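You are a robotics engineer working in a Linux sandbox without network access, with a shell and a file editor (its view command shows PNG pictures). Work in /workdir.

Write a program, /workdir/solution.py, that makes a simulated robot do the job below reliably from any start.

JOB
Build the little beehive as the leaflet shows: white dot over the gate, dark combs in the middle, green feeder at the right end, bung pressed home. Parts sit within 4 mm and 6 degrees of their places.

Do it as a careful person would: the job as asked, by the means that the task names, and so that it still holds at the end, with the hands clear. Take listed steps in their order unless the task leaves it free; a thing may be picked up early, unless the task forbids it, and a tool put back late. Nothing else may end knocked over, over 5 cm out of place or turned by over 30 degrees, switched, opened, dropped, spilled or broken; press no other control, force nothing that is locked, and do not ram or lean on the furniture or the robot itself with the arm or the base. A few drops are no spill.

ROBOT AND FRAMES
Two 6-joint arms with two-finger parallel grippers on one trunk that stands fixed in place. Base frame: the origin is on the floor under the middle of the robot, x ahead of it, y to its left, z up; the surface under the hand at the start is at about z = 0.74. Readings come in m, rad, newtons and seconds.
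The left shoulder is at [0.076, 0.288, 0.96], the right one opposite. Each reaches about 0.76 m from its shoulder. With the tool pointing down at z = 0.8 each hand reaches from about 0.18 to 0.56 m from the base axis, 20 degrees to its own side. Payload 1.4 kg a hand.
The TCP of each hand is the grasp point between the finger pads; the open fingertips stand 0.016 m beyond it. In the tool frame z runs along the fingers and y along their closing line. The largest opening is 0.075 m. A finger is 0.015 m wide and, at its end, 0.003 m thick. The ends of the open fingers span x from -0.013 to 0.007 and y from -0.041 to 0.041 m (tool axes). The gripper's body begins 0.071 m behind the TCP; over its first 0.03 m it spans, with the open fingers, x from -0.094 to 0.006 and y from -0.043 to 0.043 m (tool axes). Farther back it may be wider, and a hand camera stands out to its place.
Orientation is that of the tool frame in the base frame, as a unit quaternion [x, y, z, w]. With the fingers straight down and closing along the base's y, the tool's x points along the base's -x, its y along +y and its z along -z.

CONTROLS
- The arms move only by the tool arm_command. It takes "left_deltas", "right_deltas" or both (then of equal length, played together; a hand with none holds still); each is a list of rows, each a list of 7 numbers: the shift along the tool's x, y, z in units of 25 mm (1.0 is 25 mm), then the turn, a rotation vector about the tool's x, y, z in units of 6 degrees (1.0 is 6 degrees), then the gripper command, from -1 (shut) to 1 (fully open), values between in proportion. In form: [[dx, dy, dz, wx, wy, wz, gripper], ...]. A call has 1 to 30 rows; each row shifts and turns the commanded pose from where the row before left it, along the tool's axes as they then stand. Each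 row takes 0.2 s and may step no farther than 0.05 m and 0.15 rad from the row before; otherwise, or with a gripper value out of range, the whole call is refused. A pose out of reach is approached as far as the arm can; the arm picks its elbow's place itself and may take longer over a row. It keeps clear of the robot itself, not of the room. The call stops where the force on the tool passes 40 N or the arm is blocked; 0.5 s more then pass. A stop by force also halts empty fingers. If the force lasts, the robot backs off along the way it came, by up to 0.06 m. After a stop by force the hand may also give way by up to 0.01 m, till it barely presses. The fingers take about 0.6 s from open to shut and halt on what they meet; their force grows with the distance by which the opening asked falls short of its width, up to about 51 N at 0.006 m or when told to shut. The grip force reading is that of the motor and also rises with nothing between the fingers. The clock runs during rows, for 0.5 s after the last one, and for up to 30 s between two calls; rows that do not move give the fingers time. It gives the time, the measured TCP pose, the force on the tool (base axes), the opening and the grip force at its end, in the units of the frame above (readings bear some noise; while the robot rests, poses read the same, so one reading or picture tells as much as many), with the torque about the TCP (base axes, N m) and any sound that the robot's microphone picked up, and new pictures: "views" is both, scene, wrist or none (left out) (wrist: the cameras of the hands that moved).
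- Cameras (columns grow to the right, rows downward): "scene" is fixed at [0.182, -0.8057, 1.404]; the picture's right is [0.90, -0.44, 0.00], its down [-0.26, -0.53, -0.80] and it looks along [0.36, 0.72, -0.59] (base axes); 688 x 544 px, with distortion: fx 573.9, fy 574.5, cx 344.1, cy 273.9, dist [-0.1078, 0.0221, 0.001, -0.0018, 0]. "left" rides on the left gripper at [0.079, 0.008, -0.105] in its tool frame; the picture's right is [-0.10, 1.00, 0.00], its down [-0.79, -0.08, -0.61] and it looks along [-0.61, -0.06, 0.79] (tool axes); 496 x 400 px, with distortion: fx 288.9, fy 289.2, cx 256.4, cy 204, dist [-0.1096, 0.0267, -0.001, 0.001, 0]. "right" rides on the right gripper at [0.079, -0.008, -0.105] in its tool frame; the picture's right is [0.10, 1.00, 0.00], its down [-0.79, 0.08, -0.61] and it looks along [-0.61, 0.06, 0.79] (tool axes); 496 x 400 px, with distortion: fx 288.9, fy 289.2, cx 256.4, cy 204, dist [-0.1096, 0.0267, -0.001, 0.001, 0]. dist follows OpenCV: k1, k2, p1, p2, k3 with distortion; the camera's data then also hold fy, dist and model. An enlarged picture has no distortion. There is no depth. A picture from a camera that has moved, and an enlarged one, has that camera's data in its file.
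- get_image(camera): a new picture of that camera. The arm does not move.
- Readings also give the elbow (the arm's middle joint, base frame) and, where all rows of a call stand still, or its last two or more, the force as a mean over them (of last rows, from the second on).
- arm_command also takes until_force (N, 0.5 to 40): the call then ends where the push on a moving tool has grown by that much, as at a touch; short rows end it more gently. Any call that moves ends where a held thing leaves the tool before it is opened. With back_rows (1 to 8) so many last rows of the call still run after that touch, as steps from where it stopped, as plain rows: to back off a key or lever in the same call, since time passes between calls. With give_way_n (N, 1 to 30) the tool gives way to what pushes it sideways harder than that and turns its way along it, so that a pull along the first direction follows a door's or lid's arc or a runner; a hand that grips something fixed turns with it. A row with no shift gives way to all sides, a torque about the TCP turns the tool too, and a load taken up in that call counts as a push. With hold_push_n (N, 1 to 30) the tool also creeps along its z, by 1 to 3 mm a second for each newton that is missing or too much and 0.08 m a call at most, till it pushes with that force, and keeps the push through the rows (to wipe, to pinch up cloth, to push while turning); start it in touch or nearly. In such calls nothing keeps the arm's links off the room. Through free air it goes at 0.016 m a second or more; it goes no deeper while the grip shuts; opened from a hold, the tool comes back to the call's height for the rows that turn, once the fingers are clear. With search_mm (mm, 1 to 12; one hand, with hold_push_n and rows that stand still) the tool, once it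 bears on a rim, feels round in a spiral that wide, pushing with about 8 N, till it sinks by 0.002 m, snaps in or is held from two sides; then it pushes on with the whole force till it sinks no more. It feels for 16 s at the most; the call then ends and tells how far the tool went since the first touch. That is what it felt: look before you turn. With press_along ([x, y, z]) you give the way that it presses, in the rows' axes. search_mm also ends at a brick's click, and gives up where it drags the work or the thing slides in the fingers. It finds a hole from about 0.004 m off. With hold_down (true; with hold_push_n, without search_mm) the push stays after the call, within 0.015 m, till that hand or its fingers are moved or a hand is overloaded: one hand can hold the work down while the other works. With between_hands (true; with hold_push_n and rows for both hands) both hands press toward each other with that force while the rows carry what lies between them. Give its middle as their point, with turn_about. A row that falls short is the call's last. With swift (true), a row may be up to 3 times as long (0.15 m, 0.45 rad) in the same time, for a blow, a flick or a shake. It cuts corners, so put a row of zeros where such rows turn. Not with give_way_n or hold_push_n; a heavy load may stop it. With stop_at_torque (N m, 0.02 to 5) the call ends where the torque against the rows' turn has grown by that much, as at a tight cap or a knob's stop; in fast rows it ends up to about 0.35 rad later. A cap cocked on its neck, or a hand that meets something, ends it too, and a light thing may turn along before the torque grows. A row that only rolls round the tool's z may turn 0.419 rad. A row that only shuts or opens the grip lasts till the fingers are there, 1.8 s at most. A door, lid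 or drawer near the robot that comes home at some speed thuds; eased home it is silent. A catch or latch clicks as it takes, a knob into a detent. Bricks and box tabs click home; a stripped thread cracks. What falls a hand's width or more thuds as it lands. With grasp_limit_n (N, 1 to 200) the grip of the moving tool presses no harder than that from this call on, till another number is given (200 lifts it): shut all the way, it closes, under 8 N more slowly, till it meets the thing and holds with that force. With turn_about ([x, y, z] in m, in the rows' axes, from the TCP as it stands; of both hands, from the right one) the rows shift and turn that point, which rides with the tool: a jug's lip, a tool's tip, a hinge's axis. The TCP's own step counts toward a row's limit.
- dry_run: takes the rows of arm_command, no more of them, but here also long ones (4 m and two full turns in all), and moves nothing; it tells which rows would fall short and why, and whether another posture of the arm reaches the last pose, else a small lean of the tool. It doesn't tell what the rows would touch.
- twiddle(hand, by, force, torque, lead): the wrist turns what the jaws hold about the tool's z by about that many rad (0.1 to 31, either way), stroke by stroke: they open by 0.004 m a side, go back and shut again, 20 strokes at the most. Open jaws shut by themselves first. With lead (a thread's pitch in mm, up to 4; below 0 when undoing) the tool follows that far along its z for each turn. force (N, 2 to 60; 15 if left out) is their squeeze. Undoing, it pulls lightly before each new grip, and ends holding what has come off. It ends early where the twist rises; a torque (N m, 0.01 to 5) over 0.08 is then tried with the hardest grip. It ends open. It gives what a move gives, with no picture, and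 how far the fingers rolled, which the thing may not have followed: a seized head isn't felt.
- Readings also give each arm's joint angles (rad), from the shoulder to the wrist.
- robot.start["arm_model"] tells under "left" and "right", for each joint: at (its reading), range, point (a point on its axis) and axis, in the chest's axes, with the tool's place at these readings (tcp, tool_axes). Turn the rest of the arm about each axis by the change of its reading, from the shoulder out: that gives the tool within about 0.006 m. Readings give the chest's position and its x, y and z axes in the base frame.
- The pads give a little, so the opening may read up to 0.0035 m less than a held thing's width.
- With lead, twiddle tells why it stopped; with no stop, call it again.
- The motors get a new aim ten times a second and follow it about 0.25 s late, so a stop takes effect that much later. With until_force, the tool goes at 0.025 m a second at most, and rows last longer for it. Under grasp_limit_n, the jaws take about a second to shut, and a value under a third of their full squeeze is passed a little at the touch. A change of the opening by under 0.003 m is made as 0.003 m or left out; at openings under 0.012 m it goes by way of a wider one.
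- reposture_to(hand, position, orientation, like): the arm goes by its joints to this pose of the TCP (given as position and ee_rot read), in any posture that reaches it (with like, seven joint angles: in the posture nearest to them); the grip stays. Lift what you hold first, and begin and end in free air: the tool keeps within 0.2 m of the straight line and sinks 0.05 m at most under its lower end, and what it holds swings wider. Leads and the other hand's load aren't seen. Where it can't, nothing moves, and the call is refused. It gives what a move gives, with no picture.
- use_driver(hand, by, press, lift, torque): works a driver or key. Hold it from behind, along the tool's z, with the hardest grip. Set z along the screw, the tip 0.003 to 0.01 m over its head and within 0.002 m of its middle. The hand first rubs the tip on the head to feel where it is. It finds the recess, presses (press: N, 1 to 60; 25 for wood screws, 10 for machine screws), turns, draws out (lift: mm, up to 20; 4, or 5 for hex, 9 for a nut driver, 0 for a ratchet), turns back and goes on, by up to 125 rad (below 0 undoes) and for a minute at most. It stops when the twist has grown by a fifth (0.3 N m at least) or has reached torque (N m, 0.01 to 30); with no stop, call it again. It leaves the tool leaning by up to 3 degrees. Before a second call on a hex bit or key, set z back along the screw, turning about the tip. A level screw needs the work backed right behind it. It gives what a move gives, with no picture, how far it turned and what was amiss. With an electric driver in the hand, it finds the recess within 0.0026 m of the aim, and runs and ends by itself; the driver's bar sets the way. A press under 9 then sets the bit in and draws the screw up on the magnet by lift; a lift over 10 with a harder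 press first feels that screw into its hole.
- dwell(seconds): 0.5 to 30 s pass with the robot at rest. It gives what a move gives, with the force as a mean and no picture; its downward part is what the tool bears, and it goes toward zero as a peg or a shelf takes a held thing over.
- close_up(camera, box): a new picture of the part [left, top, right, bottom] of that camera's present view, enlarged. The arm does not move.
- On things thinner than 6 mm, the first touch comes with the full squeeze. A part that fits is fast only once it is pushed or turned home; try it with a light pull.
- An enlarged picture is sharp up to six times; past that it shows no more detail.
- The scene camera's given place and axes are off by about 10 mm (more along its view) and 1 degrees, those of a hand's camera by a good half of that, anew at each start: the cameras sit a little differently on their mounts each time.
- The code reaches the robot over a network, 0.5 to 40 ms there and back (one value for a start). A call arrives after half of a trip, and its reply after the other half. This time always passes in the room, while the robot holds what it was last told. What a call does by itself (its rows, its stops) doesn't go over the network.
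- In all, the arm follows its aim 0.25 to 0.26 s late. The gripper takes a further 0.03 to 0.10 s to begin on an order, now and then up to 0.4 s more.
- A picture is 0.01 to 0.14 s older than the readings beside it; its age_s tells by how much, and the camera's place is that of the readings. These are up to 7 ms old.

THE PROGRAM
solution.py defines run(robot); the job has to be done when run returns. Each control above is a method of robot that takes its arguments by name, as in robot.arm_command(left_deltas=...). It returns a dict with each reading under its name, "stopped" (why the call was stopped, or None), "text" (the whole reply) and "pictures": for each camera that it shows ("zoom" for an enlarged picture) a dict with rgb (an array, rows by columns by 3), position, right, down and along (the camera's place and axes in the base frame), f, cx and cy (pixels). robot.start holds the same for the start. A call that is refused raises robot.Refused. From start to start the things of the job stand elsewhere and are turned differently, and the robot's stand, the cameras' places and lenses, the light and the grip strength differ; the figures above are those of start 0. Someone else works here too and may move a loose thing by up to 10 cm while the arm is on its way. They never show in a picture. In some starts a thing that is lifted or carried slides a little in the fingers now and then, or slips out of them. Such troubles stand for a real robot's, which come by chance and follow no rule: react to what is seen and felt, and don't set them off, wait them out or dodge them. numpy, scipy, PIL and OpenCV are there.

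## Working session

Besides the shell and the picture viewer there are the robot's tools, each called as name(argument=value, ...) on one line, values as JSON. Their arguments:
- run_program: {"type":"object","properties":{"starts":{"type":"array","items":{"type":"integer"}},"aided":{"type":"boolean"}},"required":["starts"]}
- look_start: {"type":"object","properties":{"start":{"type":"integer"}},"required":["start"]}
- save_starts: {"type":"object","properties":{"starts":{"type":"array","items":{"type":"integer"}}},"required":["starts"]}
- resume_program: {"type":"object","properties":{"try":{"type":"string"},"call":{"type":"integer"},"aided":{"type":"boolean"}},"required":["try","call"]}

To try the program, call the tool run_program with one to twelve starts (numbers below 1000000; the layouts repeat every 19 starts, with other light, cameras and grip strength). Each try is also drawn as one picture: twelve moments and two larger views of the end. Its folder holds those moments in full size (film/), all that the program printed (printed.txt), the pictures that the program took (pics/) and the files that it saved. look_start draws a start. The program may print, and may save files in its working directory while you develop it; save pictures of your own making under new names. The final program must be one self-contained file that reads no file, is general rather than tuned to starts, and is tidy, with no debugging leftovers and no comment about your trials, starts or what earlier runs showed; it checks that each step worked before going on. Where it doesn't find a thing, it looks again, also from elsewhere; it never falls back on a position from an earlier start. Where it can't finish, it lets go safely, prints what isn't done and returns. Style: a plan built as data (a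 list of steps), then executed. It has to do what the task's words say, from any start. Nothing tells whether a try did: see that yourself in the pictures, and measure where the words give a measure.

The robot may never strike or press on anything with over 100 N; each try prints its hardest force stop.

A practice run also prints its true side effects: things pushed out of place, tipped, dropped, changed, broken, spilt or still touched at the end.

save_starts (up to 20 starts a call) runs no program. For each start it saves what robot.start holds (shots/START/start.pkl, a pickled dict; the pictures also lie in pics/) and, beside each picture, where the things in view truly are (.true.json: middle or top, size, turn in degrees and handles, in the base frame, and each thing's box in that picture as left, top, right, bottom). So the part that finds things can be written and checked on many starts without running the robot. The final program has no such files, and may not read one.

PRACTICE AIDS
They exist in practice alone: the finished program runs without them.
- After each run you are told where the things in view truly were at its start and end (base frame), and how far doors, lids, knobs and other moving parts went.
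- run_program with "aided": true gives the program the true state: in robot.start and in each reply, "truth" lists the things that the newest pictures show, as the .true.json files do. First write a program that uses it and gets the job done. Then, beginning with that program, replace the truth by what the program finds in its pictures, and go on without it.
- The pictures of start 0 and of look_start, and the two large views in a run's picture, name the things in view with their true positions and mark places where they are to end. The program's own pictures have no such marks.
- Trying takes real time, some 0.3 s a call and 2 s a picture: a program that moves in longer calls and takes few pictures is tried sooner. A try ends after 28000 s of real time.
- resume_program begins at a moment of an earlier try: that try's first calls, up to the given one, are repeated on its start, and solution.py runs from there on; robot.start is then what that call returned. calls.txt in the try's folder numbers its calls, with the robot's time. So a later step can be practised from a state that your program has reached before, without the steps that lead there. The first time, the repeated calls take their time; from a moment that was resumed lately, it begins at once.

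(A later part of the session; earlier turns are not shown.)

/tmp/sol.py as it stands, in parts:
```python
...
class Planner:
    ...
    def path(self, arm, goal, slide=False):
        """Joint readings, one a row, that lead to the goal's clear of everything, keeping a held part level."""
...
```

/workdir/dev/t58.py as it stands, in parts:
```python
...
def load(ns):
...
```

View /tmp/s.png

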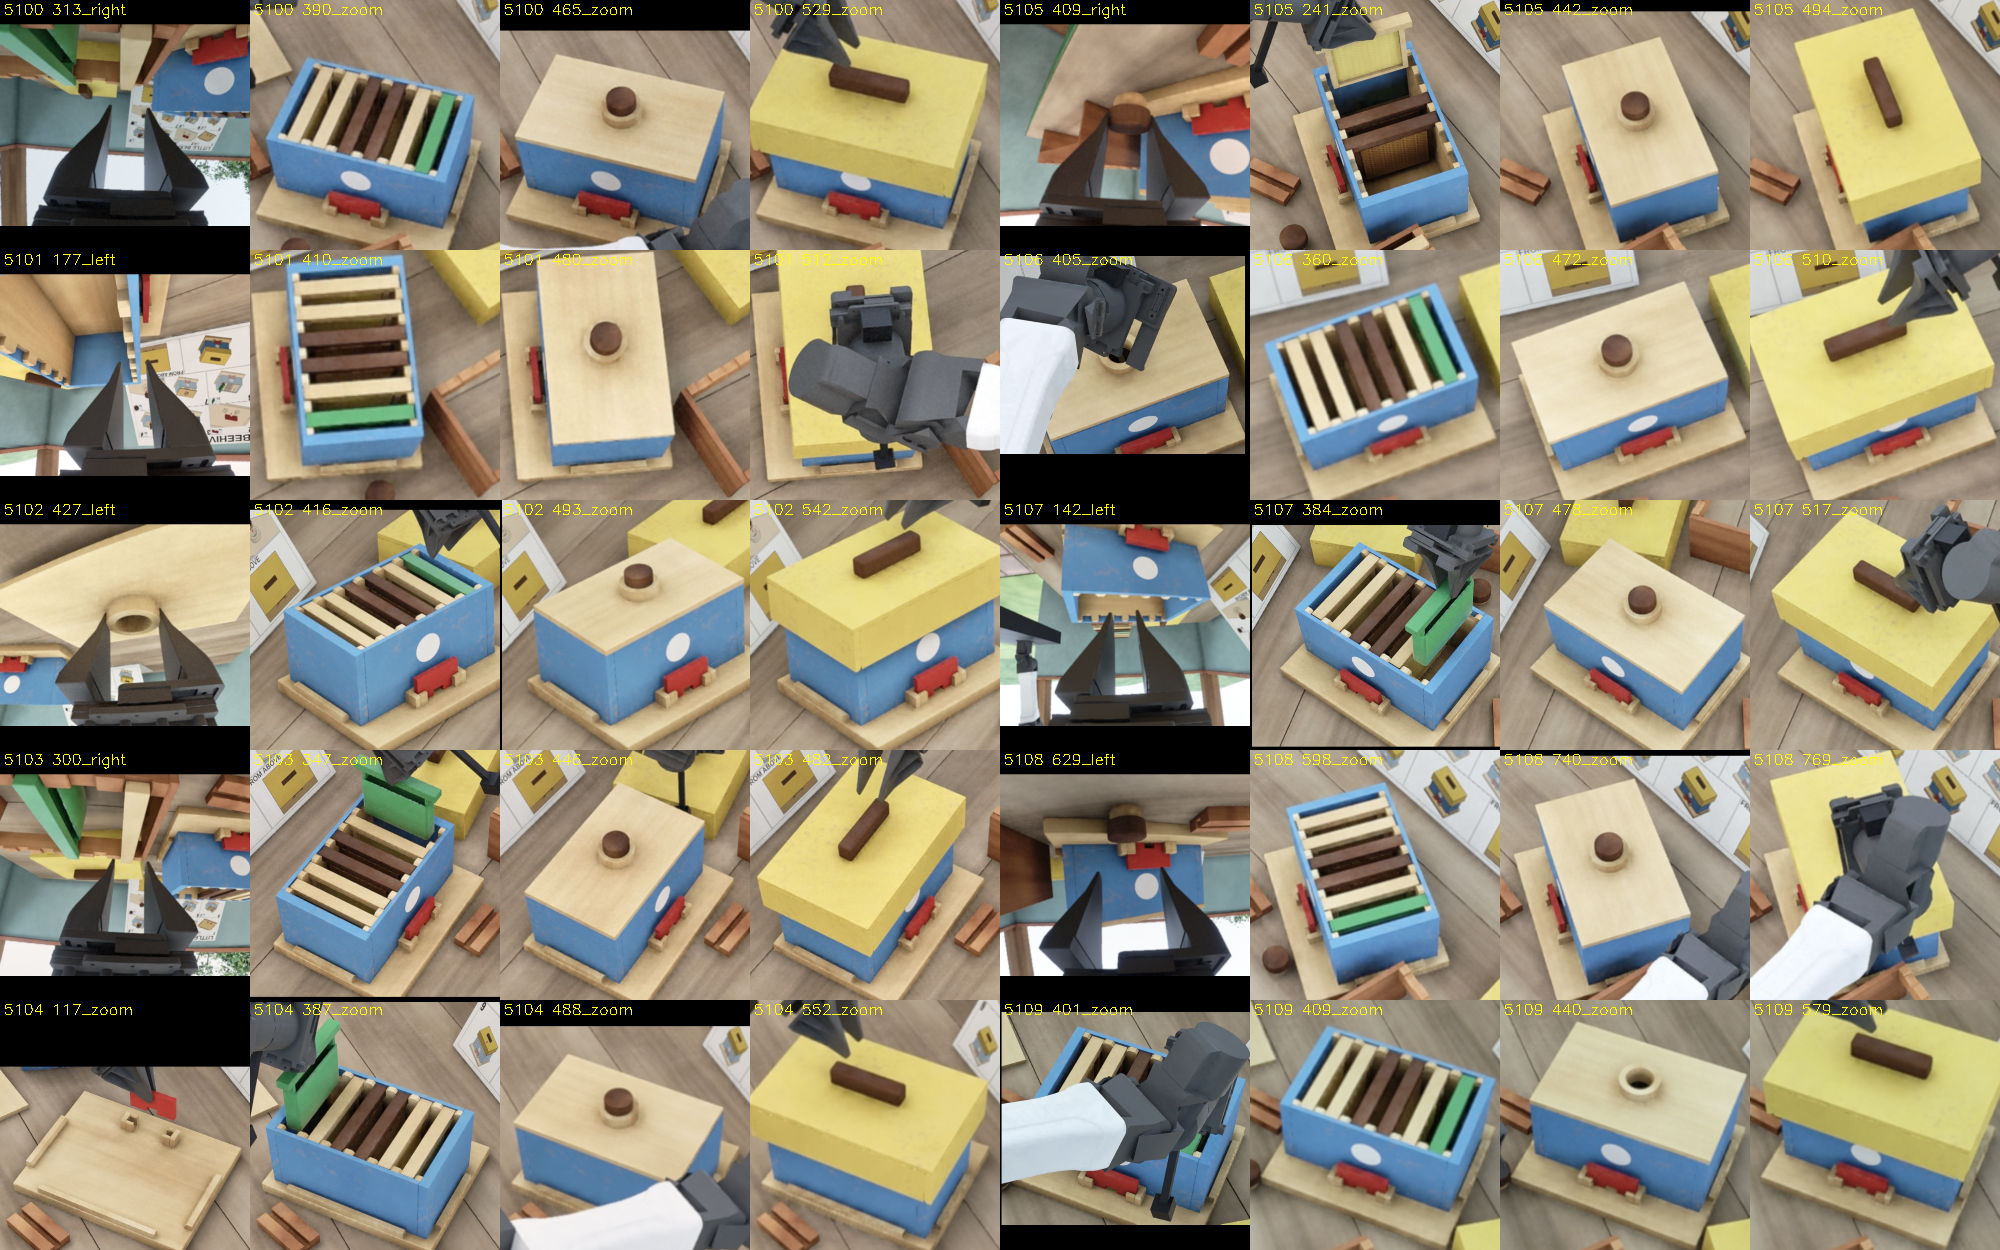

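```bash
cd /workdir/dev; cat pics.py; ls ../runs/059_start5109/pics | grep -c png; ls ../runs/059_start5109/pics | grep zoom.png | tail -40 | tr '\n' ' '; echo; ls ../runs/059_start5105/pics | grep zoom.png | tail -60 | tr '\n' ' '
```

```text
import sys,glob,cv2,numpy as np
d=glob.glob('/workdir/runs/'+sys.argv[1]+'*')[0]; idx=eval(sys.argv[2]); cols=int(sys.argv[3]); W=int(sys.argv[4]); kind=sys.argv[5] if len(sys.argv)>5 else '*'
T=[]
for i in idx:
    for f in glob.glob(f'{d}/pics/{i:03d}_{kind}.png'):
        im=cv2.imread(f); s=W/max(im.shape[:2]); im=cv2.resize(im,None,fx=s,fy=s,interpolation=cv2.INTER_AREA); o=np.zeros((int(W*.82),W,3),'uint8'); im=im[:o.shape[0]]; o[:im.shape[0],:im.shape[1]]=im
        o=(255*(o/255.)**.7).astype('uint8'); cv2.putText(o,f.split('/')[-1][:-4],(3,14),0,.5,(0,255,255),1); T.append(o)
while len(T)%cols: T.append(0*T[0])
cv2.imwrite('/tmp/s.png',np.vstack([np.hstack(T[k:k+cols]) for k in range(0,len(T),cols)]))
217
385_zoom.png 391_zoom.png 401_zoom.png 402_zoom.png 409_zoom.png 411_zoom.png 417_zoom.png 421_zoom.png 426_zoom.png 433_zoom.png 434_zoom.png 440_zoom.png 442_zoom.png 448_zoom.png 452_zoom.png 456_zoom.png 466_zoom.png 467_zoom.png 470_zoom.png 478_zoom.png 479_zoom.png 482_zoom.png 484_zoom.png 489_zoom.png 492_zoom.png 496_zoom.png 500_zoom.png 507_zoom.png 513_zoom.png 515_zoom.png 520_zoom.png 525_zoom.png 529_zoom.png 541_zoom.png 545_zoom.png 549_zoom.png 553_zoom.png 563_zoom.png 578_zoom.png 579_zoom.png 
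233_zoom.png 237_zoom.png 241_zoom.png 246_zoom.png 255_zoom.png 256_zoom.png 260_zoom.png 262_zoom.png 267_zoom.png 271_zoom.png 274_zoom.png 279_zoom.png 294_zoom.png 295_zoom.png 299_zoom.png 301_zoom.png 306_zoom.png 309_zoom.png 313_zoom.png 317_zoom.png 327_zoom.png 328_zoom.png 331_zoom.png 333_zoom.png 339_zoom.png 342_zoom.png 345_zoom.png 350_zoom.png 365_zoom.png 366_zoom.png 372_zoom.png 374_zoom.png 380_zoom.png 384_zoom.png 388_zoom.png 395_zoom.png 396_zoom.png 401_zoom.png 403_zoom.png 410_zoom.png 414_zoom.png 417_zoom.png 426_zoom.png 427_zoom.png 430_zoom.png 438_zoom.png 439_zoom.png 442_zoom.png 444_zoom.png 449_zoom.png 452_zoom.png 456_zoom.png 461_zoom.png 467_zoom.png 471_zoom.png 477_zoom.png 478_zoom.png 485_zoom.png 491_zoom.png 494_zoom.png 
```

```bash
cd /workdir/dev; python3 pics.py 059_start5109 "[440,467,470,478,479,482,484,489,492,496]" 5 380 zoom; cp /tmp/s.png /tmp/a.png; python3 pics.py 059_start5105 "[328,345,350,365,366,372,374,380,384,388]" 5 380 zoom; python3 -c "
import cv2,numpy as np
cv2.imwrite('/tmp/s.png',np.vstack([cv2.imread('/tmp/a.png'),cv2.imread('/tmp/s.png')]))"
```

```text
(no output)
```

View /tmp/s.png

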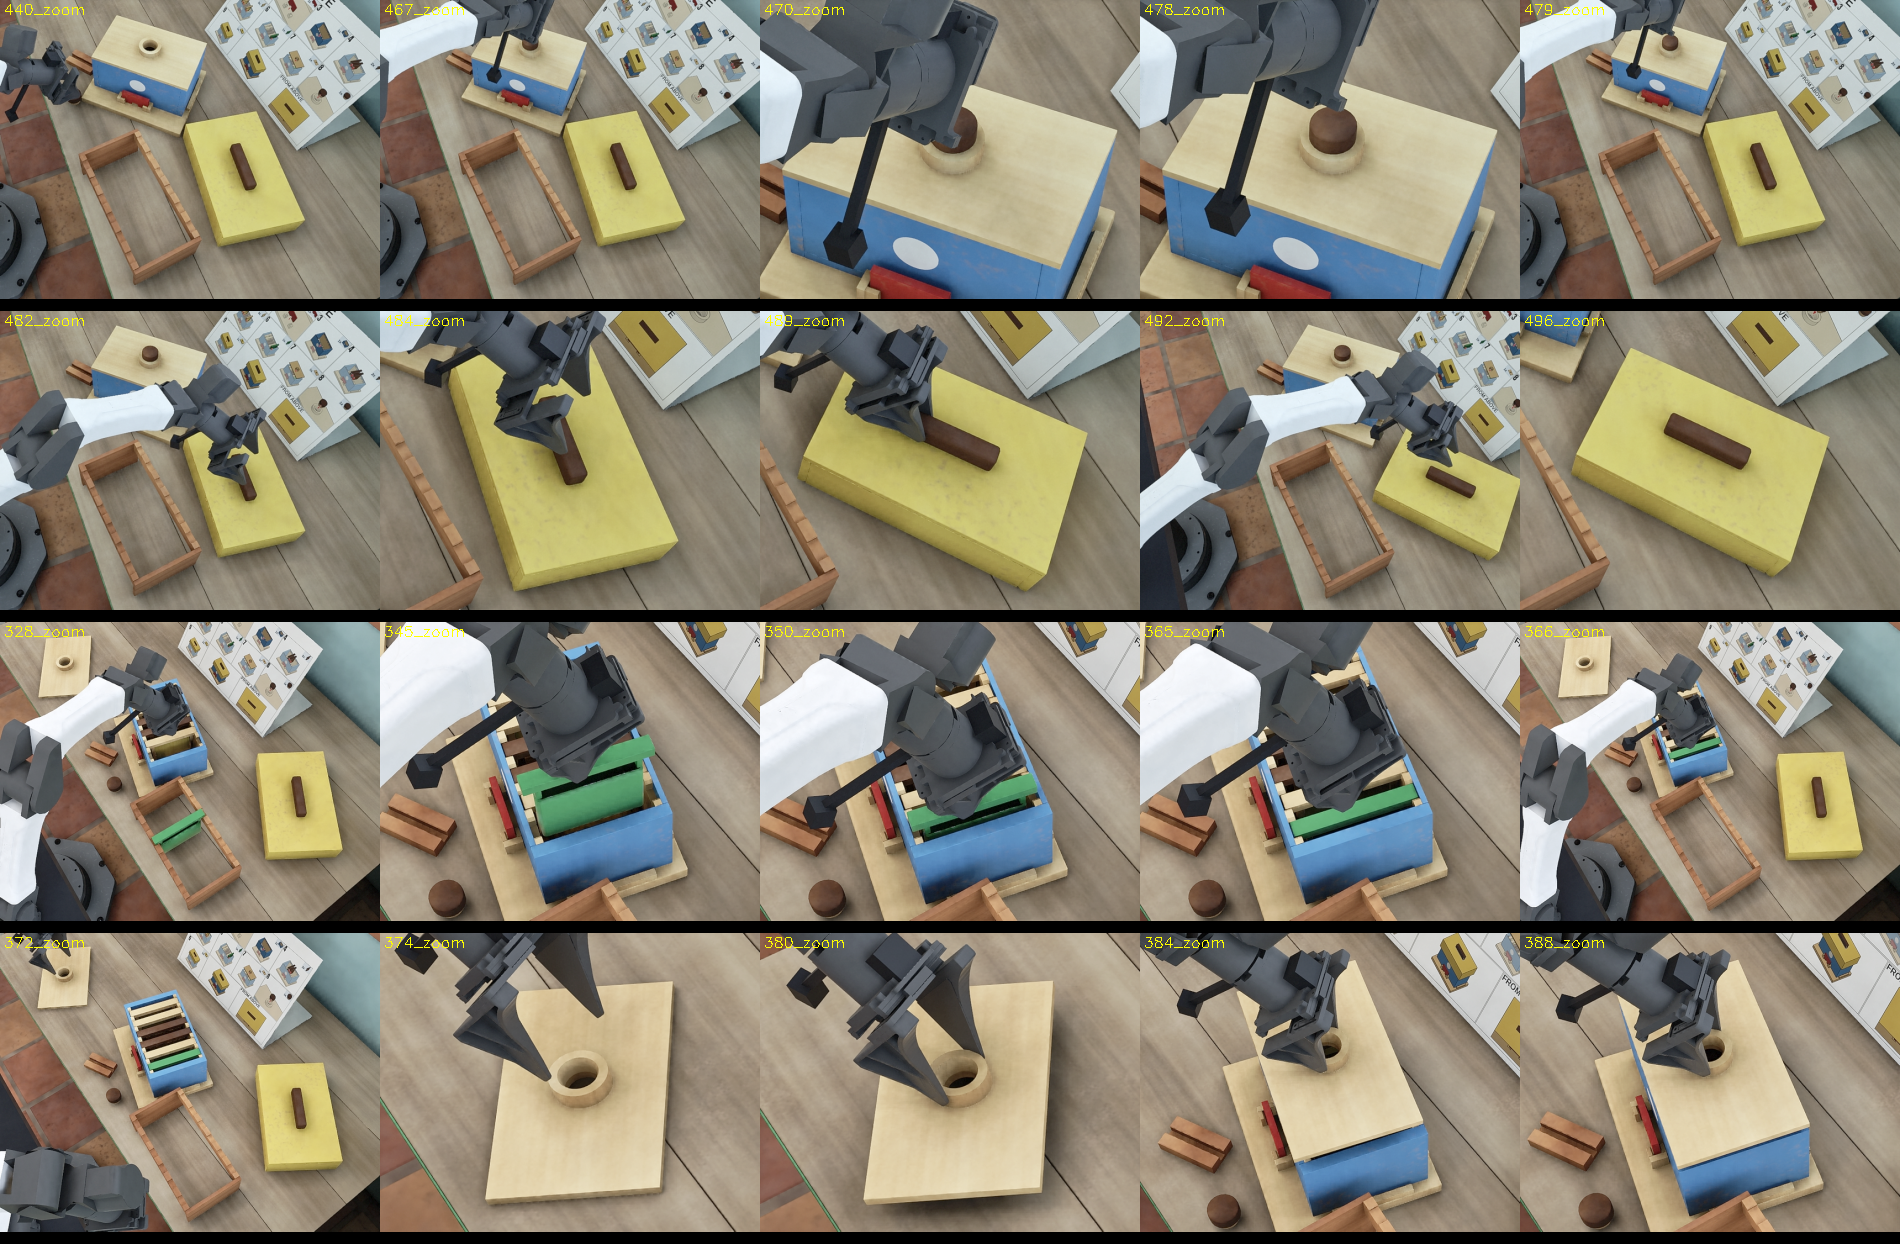

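```bash
cd /workdir/dev; python3 - <<'E'
import glob,json,os
for s in (5100,5108):
    d=f'/workdir/runs/059_start{s}/pics/'
    L=[]
    for f in sorted(glob.glob(d+'*_zoom.json')+glob.glob(d+'*_scene.json')):
        j=json.load(open(f)); ff=j.get('f',j.get('fx'))
        if ff<1400: L.append(int(os.path.basename(f)[:3]))
    print(s,len(L),L)
E
```

```text
5100 36 [0, 4, 7, 8, 19, 20, 48, 68, 71, 91, 92, 95, 124, 127, 163, 169, 202, 205, 240, 244, 275, 279, 309, 312, 345, 348, 383, 390, 414, 420, 450, 462, 465, 529, 530, 531]
5108 51 [0, 4, 7, 20, 21, 52, 72, 75, 93, 94, 98, 121, 129, 130, 132, 140, 158, 161, 178, 179, 200, 231, 238, 259, 262, 290, 296, 348, 351, 388, 394, 456, 461, 519, 522, 551, 556, 591, 598, 624, 628, 652, 663, 670, 681, 682, 703, 719, 723, 740, 769]
```

```bash
cd /workdir/dev; python3 pics.py 059_start5100 "[0, 4, 7, 19, 20, 48, 68, 71, 91, 95, 124, 127, 163, 169, 202, 240, 275, 309, 345, 383, 414, 450, 465, 529]" 6 330; cp /tmp/s.png /tmp/a.png; python3 pics.py 059_start5108 "[0, 20, 52, 72, 93, 98, 121, 130, 140, 158, 178, 200, 231, 238, 259, 262, 290, 296, 348, 351, 388, 394, 456, 461, 519, 551, 591, 624, 652, 663, 670, 682, 703, 719, 740, 769]" 6 330
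```

```text
(no output)
```

View /tmp/a.png

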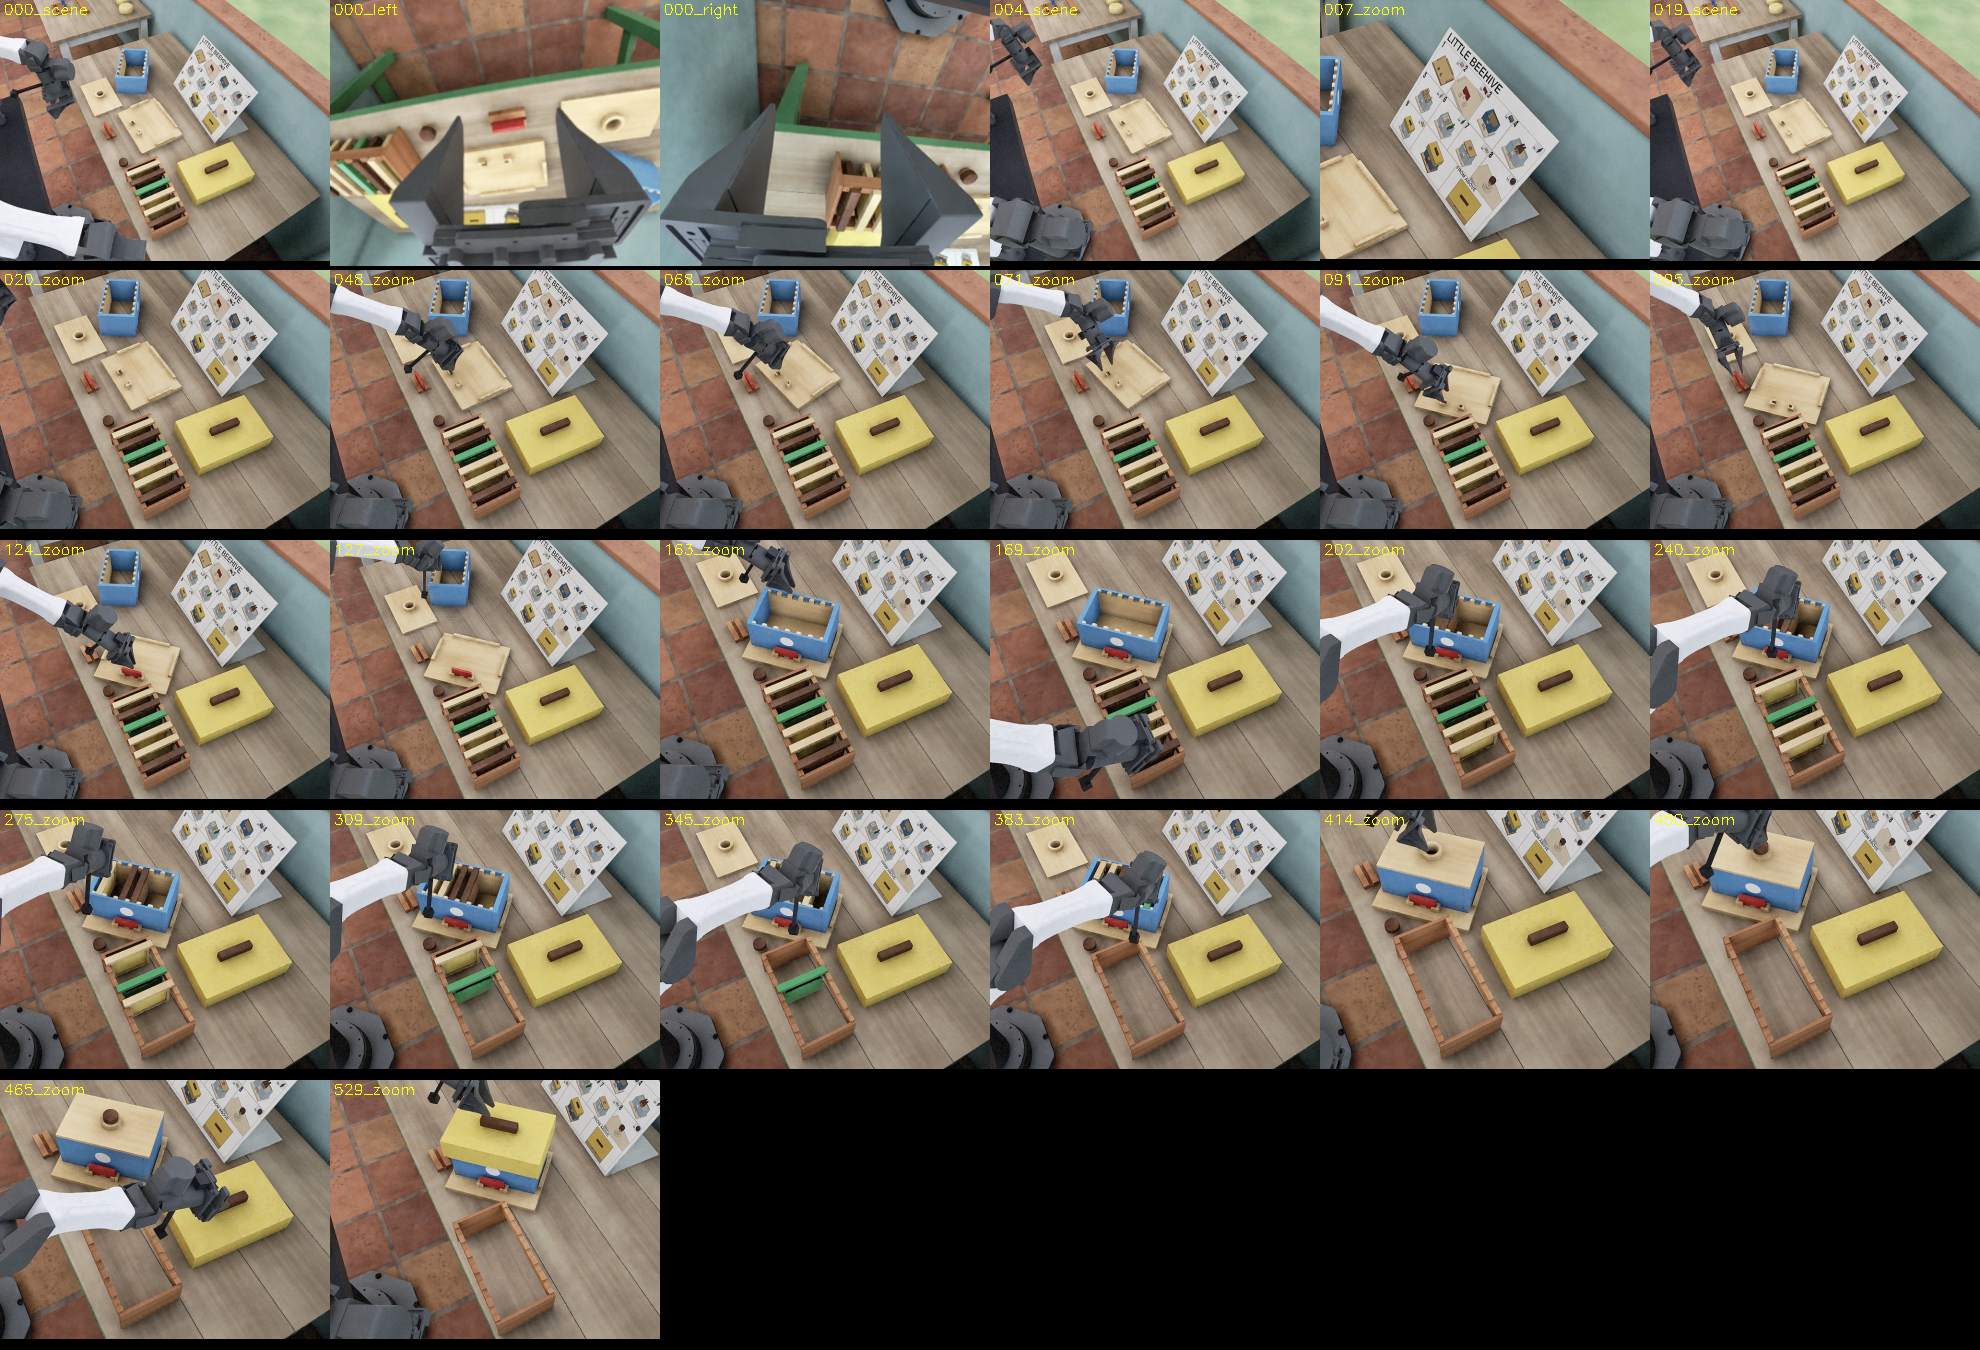

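View /tmp/s.png

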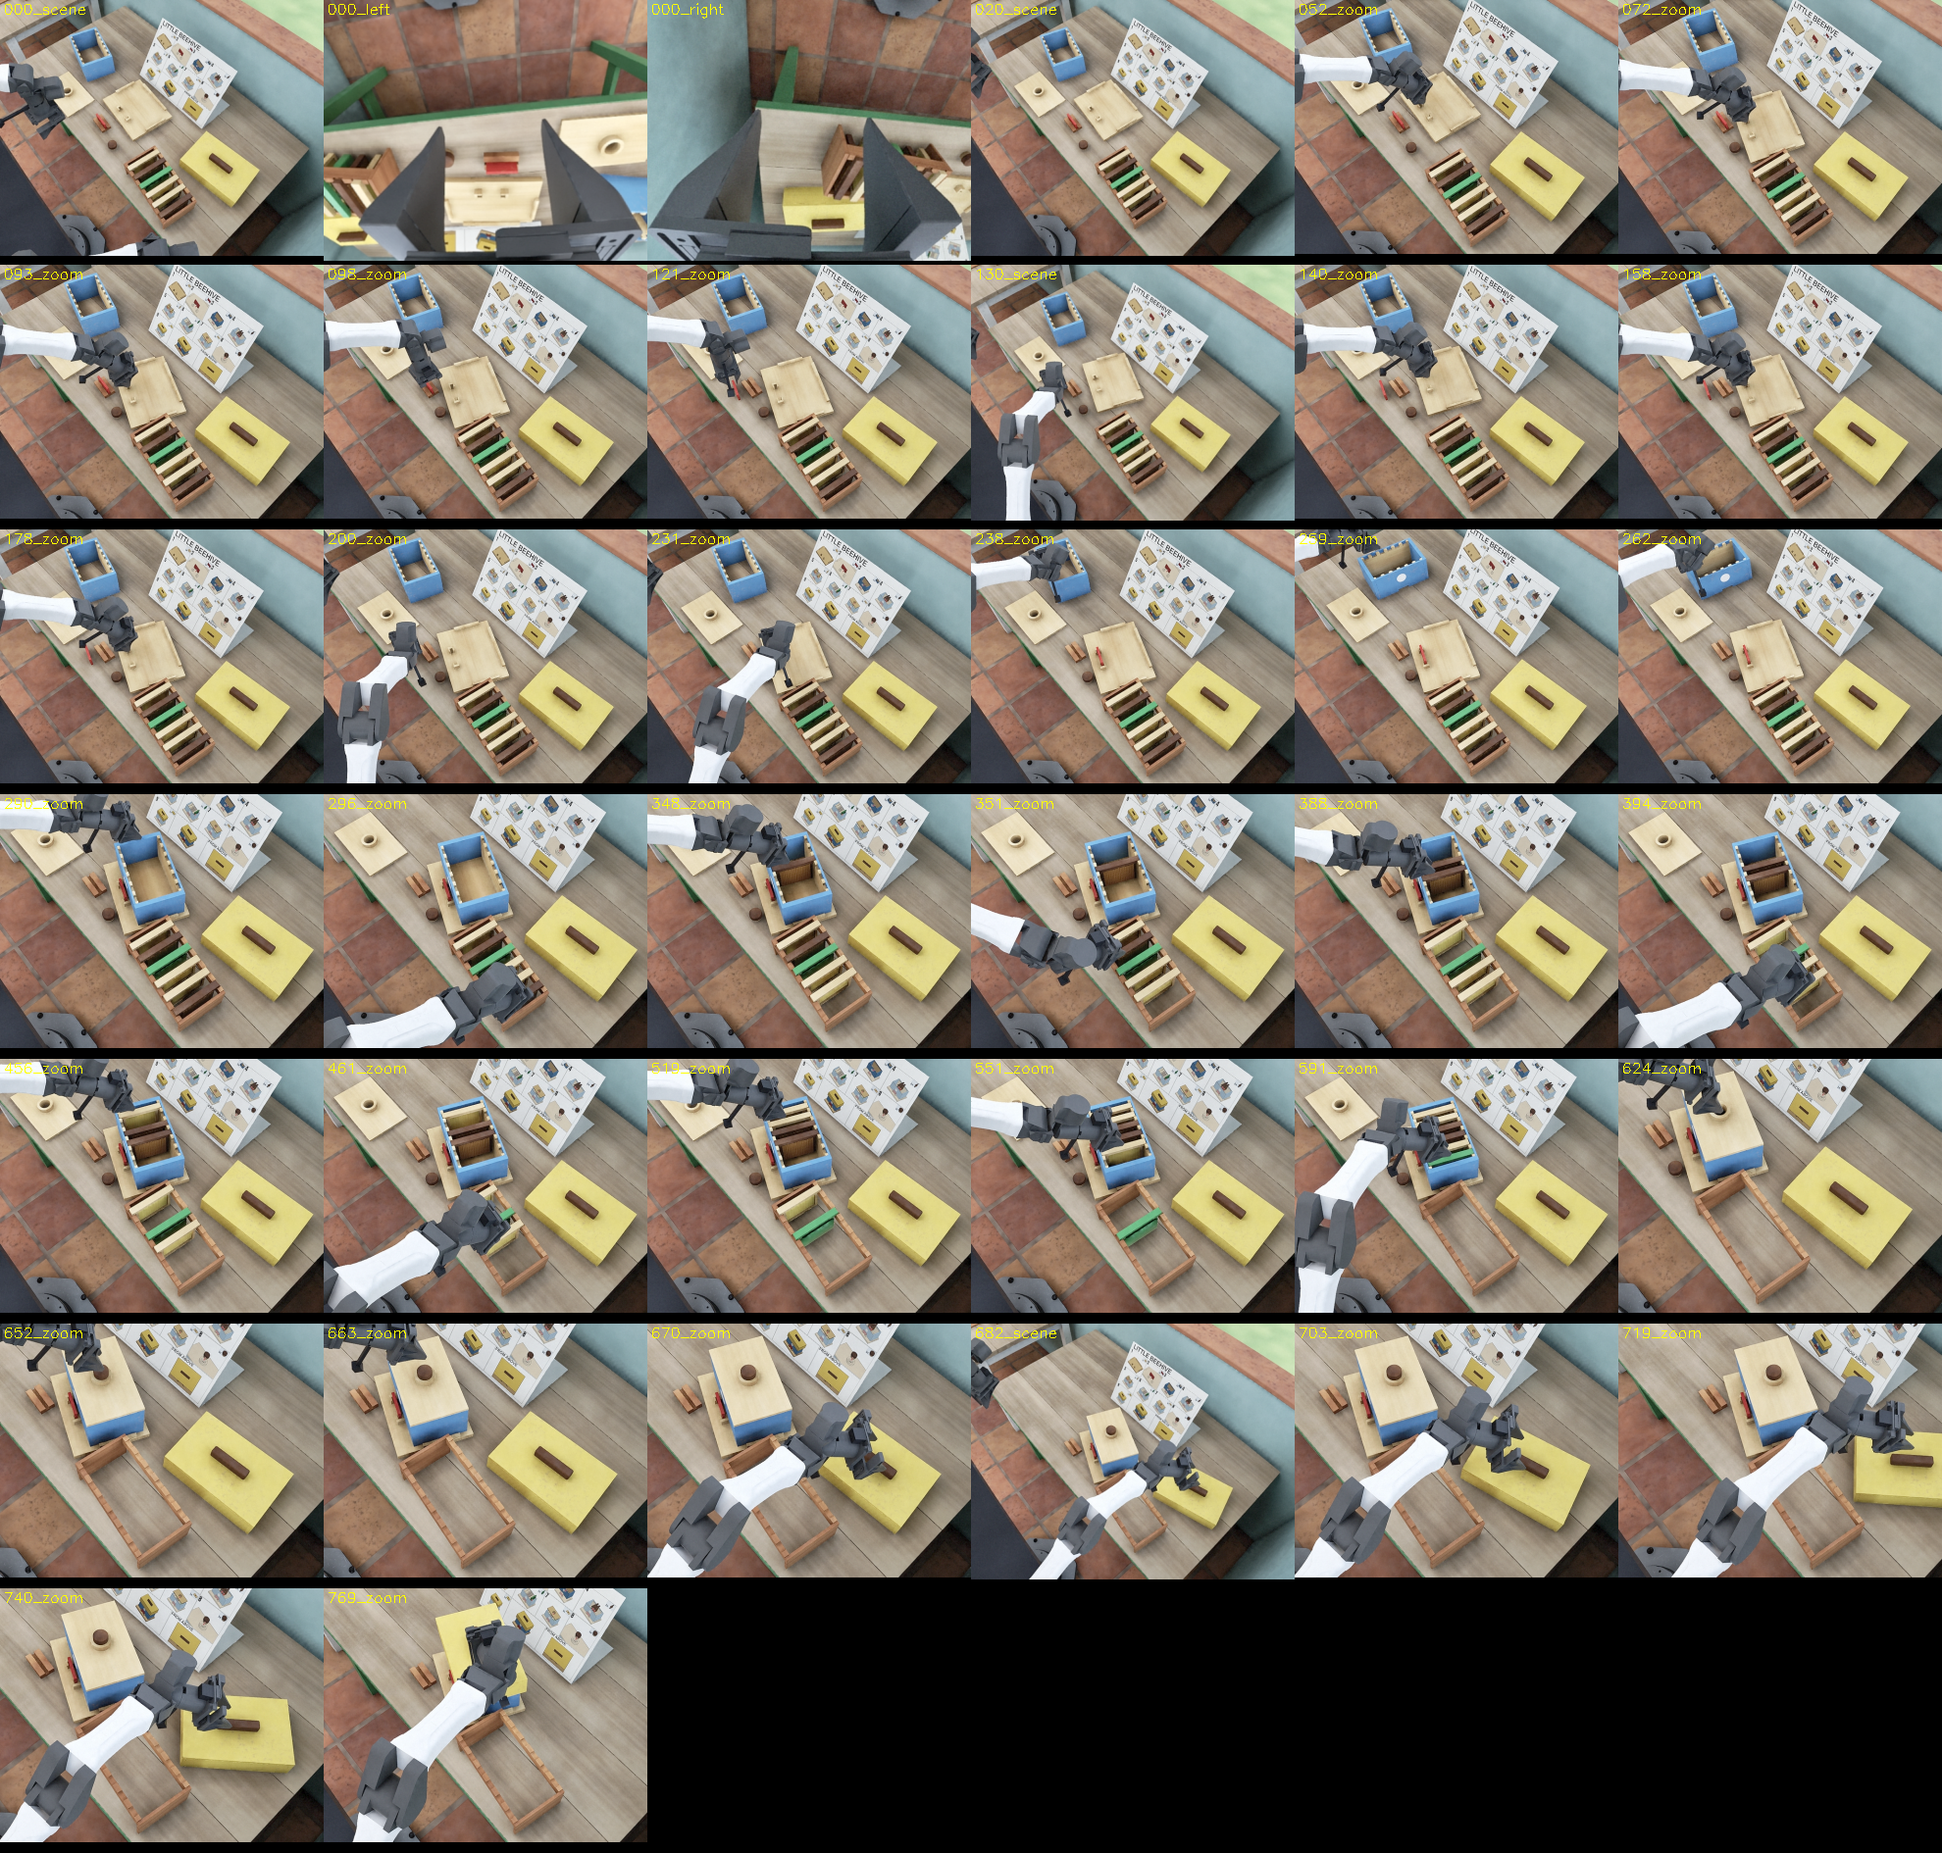

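```bash
cd /workdir/dev; python3 pics.py 059_start5100 "range(465,531)" 6 330 zoom; sed -n '425,489p' ../runs/059_start5100/calls.txt | cut -c1-170
```

```text
425 829.1 s get_image
426 829.1 s close_up
427 831.1 s arm_command
428 833.4 s arm_command
429 834.7 s arm_command
430 838.5 s arm_command
431 838.5 s get_image
432 838.5 s close_up
433 849.5 s arm_command
434 855.6 s arm_command
435 857.4 s arm_command
436 859.1 s arm_command
437 859.1 s get_image
438 859.1 s close_up
439 866.8 s arm_command
440 870.9 s arm_command
441 870.9 s get_image
442 870.9 s close_up
443 873.9 s arm_command
444 875.2 s arm_command
445 876.5 s arm_command
446 877.6 s arm_command
447 878.9 s arm_command
448 881.2 s arm_command
449 888.1 s arm_command
450 891.4 s arm_command
451 891.4 s get_image
452 891.4 s close_up
453 903.0 s arm_command
454 904.3 s arm_command
455 904.4 s get_image
456 904.4 s close_up
457 906.6 s arm_command
458 908.3 s arm_command
459 910.0 s arm_command
460 912.9 s arm_command
461 913.0 s get_image
462 913.0 s close_up
463 915.2 s arm_command
464 916.9 s arm_command
465 918.7 s arm_command
466 920.4 s arm_command
467 922.1 s arm_command
468 922.1 s get_image
469 922.1 s close_up
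470 924.4 s arm_command
471 926.1 s arm_command
472 927.8 s arm_command
473 927.8 s get_image
474 927.9 s close_up
475 930.1 s arm_command
476 931.8 s arm_command
477 933.5 s arm_command
478 935.2 s arm_command
479 936.9 s arm_command
480 938.3 s arm_command
481 939.4 s arm_command
482 941.7 s arm_command
483 941.7 s get_image
484 941.7 s close_up
485 942.6 s close_up
486 943.1 s get_image
487 943.8 s close_up
488 950.8 s arm_command
489 955.5 s arm_command
```

View /tmp/s.png

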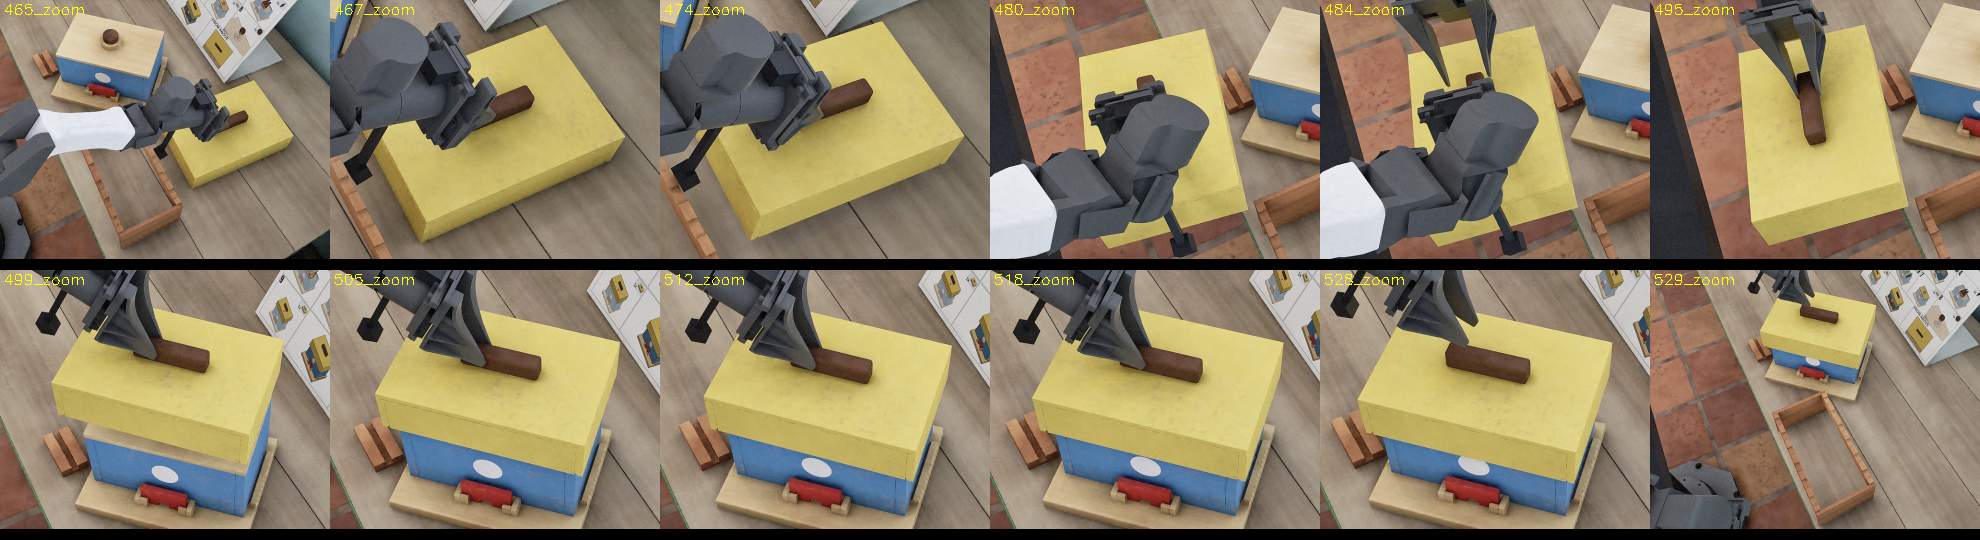

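```bash
cd /workdir/dev; wc -l s*.py; grep -n "^def \|^class \|    def " s6*.py s7*.py s8_job.py
```

```text
   164 s1_kin.py
   187 s2_shape.py
   381 s3_see.py
   354 s4_arm.py
   127 s5_find.py
   528 s6_plan.py
   411 s7_cell.py
   478 s8_job.py
     7 sh.py
    14 sheet.py
     8 sr.py
    16 st.py
     4 stub.py
  2679 total
s6_plan.py:11:def hand_spheres(opening):
s6_plan.py:28:def distances(P, bodies, far=0.07):
s6_plan.py:43:def carried(T, P):
s6_plan.py:48:def raised(T, height):
s6_plan.py:54:def crowding(clear):
s6_plan.py:59:def swinging(room):
s6_plan.py:64:class Kind:
s6_plan.py:71:    def __init__(self, shape, turns=1, weight=0.0, rise=0.03, spots=(), pad=(0, 0, 0), passable=False, skews=()):
s6_plan.py:96:    def unlike(self, G):
s6_plan.py:100:    def nearest(self, G):
s6_plan.py:104:    def skewed(self, angle):
s6_plan.py:110:    def copies(self, T):
s6_plan.py:115:def frame_kind(shape):
s6_plan.py:121:def make_kinds():
s6_plan.py:143:class Part(Body):
s6_plan.py:144:    def __init__(self, name, kind, T):
s6_plan.py:160:def spacing(T, shape, bodies):
s6_plan.py:174:def level_poses(x, y, z, yaw):
s6_plan.py:182:class Planner:
s6_plan.py:185:    def __init__(self, arms, room, parts):
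s6_plan.py:190:    def map_table(self, seen):
s6_plan.py:197:    def others(self, part):
s6_plan.py:201:    def on_table(self, T, shape):
s6_plan.py:206:    def holding(self, kind, stations, bodies, rise, itself=(), spheres=None, spare=0.07):
s6_plan.py:229:    def stuck(self, part, stations):
s6_plan.py:238:    def picking(self, part):
s6_plan.py:254:    def shun(self, part, hand, g):
s6_plan.py:259:    def table_stations(self, part, count):
s6_plan.py:266:    def air_stations(self, part):
s6_plan.py:272:    def ways(self, part, far):
s6_plan.py:288:        def regrasp(cost, moves, extra):
s6_plan.py:292:            def trace(h, g):
s6_plan.py:297:        def handover(cost, moves):
s6_plan.py:301:            def trace(h, g):
s6_plan.py:315:    def route(self, part, goal, afresh=False):
s6_plan.py:333:    def site(self, jobs, leeway):
s6_plan.py:343:        def free(spots, most):
s6_plan.py:348:        def best(sites, count, hindered=True):
s6_plan.py:362:    def hindrance(kind, stations, skew, bodies):
s6_plan.py:369:    def toil(self, sites, jobs, ways, hindered, spare=0.12):
s6_plan.py:390:    def figure(self, arm, q):
s6_plan.py:398:    def headroom(arm, T, height):
s6_plan.py:404:    def clearance(self, arm):
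s6_plan.py:411:    def refuge(self, arm):
s6_plan.py:424:    def landing(self, part):
s6_plan.py:430:    def parking(self, arm, eye, watched):
s6_plan.py:443:    def obstacles(self, arm):
s6_plan.py:447:    def vantage(self, arm, part):
s6_plan.py:465:    def path(self, arm, goal, slide=False):
s6_plan.py:473:        def trace(knots):
s7_cell.py:18:class Cell:
s7_cell.py:21:    def __init__(self, robot):
s7_cell.py:40:    def watch(self, points):
s7_cell.py:44:    def on_reply(self, reply):
s7_cell.py:49:    def note(self, *words):  #dev
s7_cell.py:52:    def part(self, name):
s7_cell.py:55:    def group(self, part):
s7_cell.py:59:    def doubt(self, part, cov):
s7_cell.py:62:    def robot_bodies(self):
s7_cell.py:65:    def bodies(self):
s7_cell.py:68:    def travel(self, arm, T, slide=False):
s7_cell.py:74:    def park(self, arm):
s7_cell.py:80:    def picture(self, camera, box=None):
s7_cell.py:84:    def hand_view(self, arm):
s7_cell.py:87:    def scene_view(self, parts, border=0.0):
s7_cell.py:95:    def fit(self, views, shown=None, span=56):
s7_cell.py:116:    def glance(self, view, part, points, normal):
s7_cell.py:123:    def weigh_colours(self, frame, views):
s7_cell.py:131:    def support(self, part, view):
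s7_cell.py:143:    def weigh_sides(self, part, views):
s7_cell.py:156:    def in_hand(arm, mm, deg):
s7_cell.py:161:    def best_of(self, part, guesses, cov, views):
s7_cell.py:179:    def lies_flat(self, part):
s7_cell.py:183:    def slack(self, part):
s7_cell.py:189:    def round_about(self, part):
s7_cell.py:198:    def has_shifted(self, part, views, swivels=()):
s7_cell.py:209:    def doubt_brushed(self, part):
s7_cell.py:216:    def look(self, arm, *focus):
s7_cell.py:243:    def inspect(self, part):
s7_cell.py:257:    def expect(self, name, parent=None, place=(0, 0, 0)):
s7_cell.py:265:    def lose(self, part):
s7_cell.py:275:    def glimpsed(self, part, camera):
s7_cell.py:283:    def plant(self, part, camera):
s7_cell.py:292:    def leaning(part, eye):
s7_cell.py:301:    def spot(self, part, colours):
s7_cell.py:328:    def name_frames(self):
s7_cell.py:337:    def study(self, view):
s7_cell.py:347:    def look_out(self, hand, azimuth, reach, lean):
s7_cell.py:355:    def survey(self):
s7_cell.py:369:    def unknown(self):
s7_cell.py:372:    def search(self):
s7_cell.py:385:        def aside(hand, azimuth, reach, lean):
s7_cell.py:398:    def calibrate(self):
s8_job.py:6:class Mouth:
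s8_job.py:9:    def __init__(self, height, within, level=0, aside=(0, 0)):
s8_job.py:15:class Step:
s8_job.py:22:    def __init__(self, name, on=None, place=(0, 0, 0), mouths=(), guided=True, snaps=False, covers=False, over=None):
s8_job.py:30:def slot(name, k):
s8_job.py:34:def leaflet_steps():
s8_job.py:56:class Builder(Cell):
s8_job.py:59:    def __init__(self, robot, steps):
s8_job.py:63:    def holder(self):
s8_job.py:66:    def check_grip(self, arm):
s8_job.py:70:    def carry(self, arm, T):
s8_job.py:77:    def approach(self, arm, part, G):
s8_job.py:88:    def close_on(self, arm, part, g, G):
s8_job.py:102:    def hold(self, arm, part, g):
s8_job.py:112:    def take(self, part, hand, g, skew):
s8_job.py:131:    def check_swing(self, arm, part, g):
s8_job.py:145:    def let_go(self, arm, q, play, support=None):
s8_job.py:157:    def back_off(self, arm):
s8_job.py:164:    def pass_over(self, part, station, hand, g):
s8_job.py:184:    def set_down(self, part, station):
s8_job.py:195:    def leave(self, arm, station):
s8_job.py:204:    def lay_down(self, arm):
s8_job.py:213:    def enter(self, part, support, place, mouth, guided):
s8_job.py:217:        def height():
s8_job.py:251:    def seat(self, part, step, support, place):
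s8_job.py:285:    def press_home(self, part):
s8_job.py:315:    def prepare(self):
s8_job.py:326:    def choose_site(self, leeway):
s8_job.py:337:    def goal(self, step):
s8_job.py:340:    def placed(self, step):
s8_job.py:352:    def done(self, step):
s8_job.py:355:    def beyond_help(self, step):
s8_job.py:361:    def due(self):
s8_job.py:368:    def advance(self, step):
s8_job.py:403:    def recover(self, mishap):
s8_job.py:424:    def build(self):
s8_job.py:451:    def keep(self):  #dev
s8_job.py:454:    def finish(self):
s8_job.py:475:def run(robot):
```

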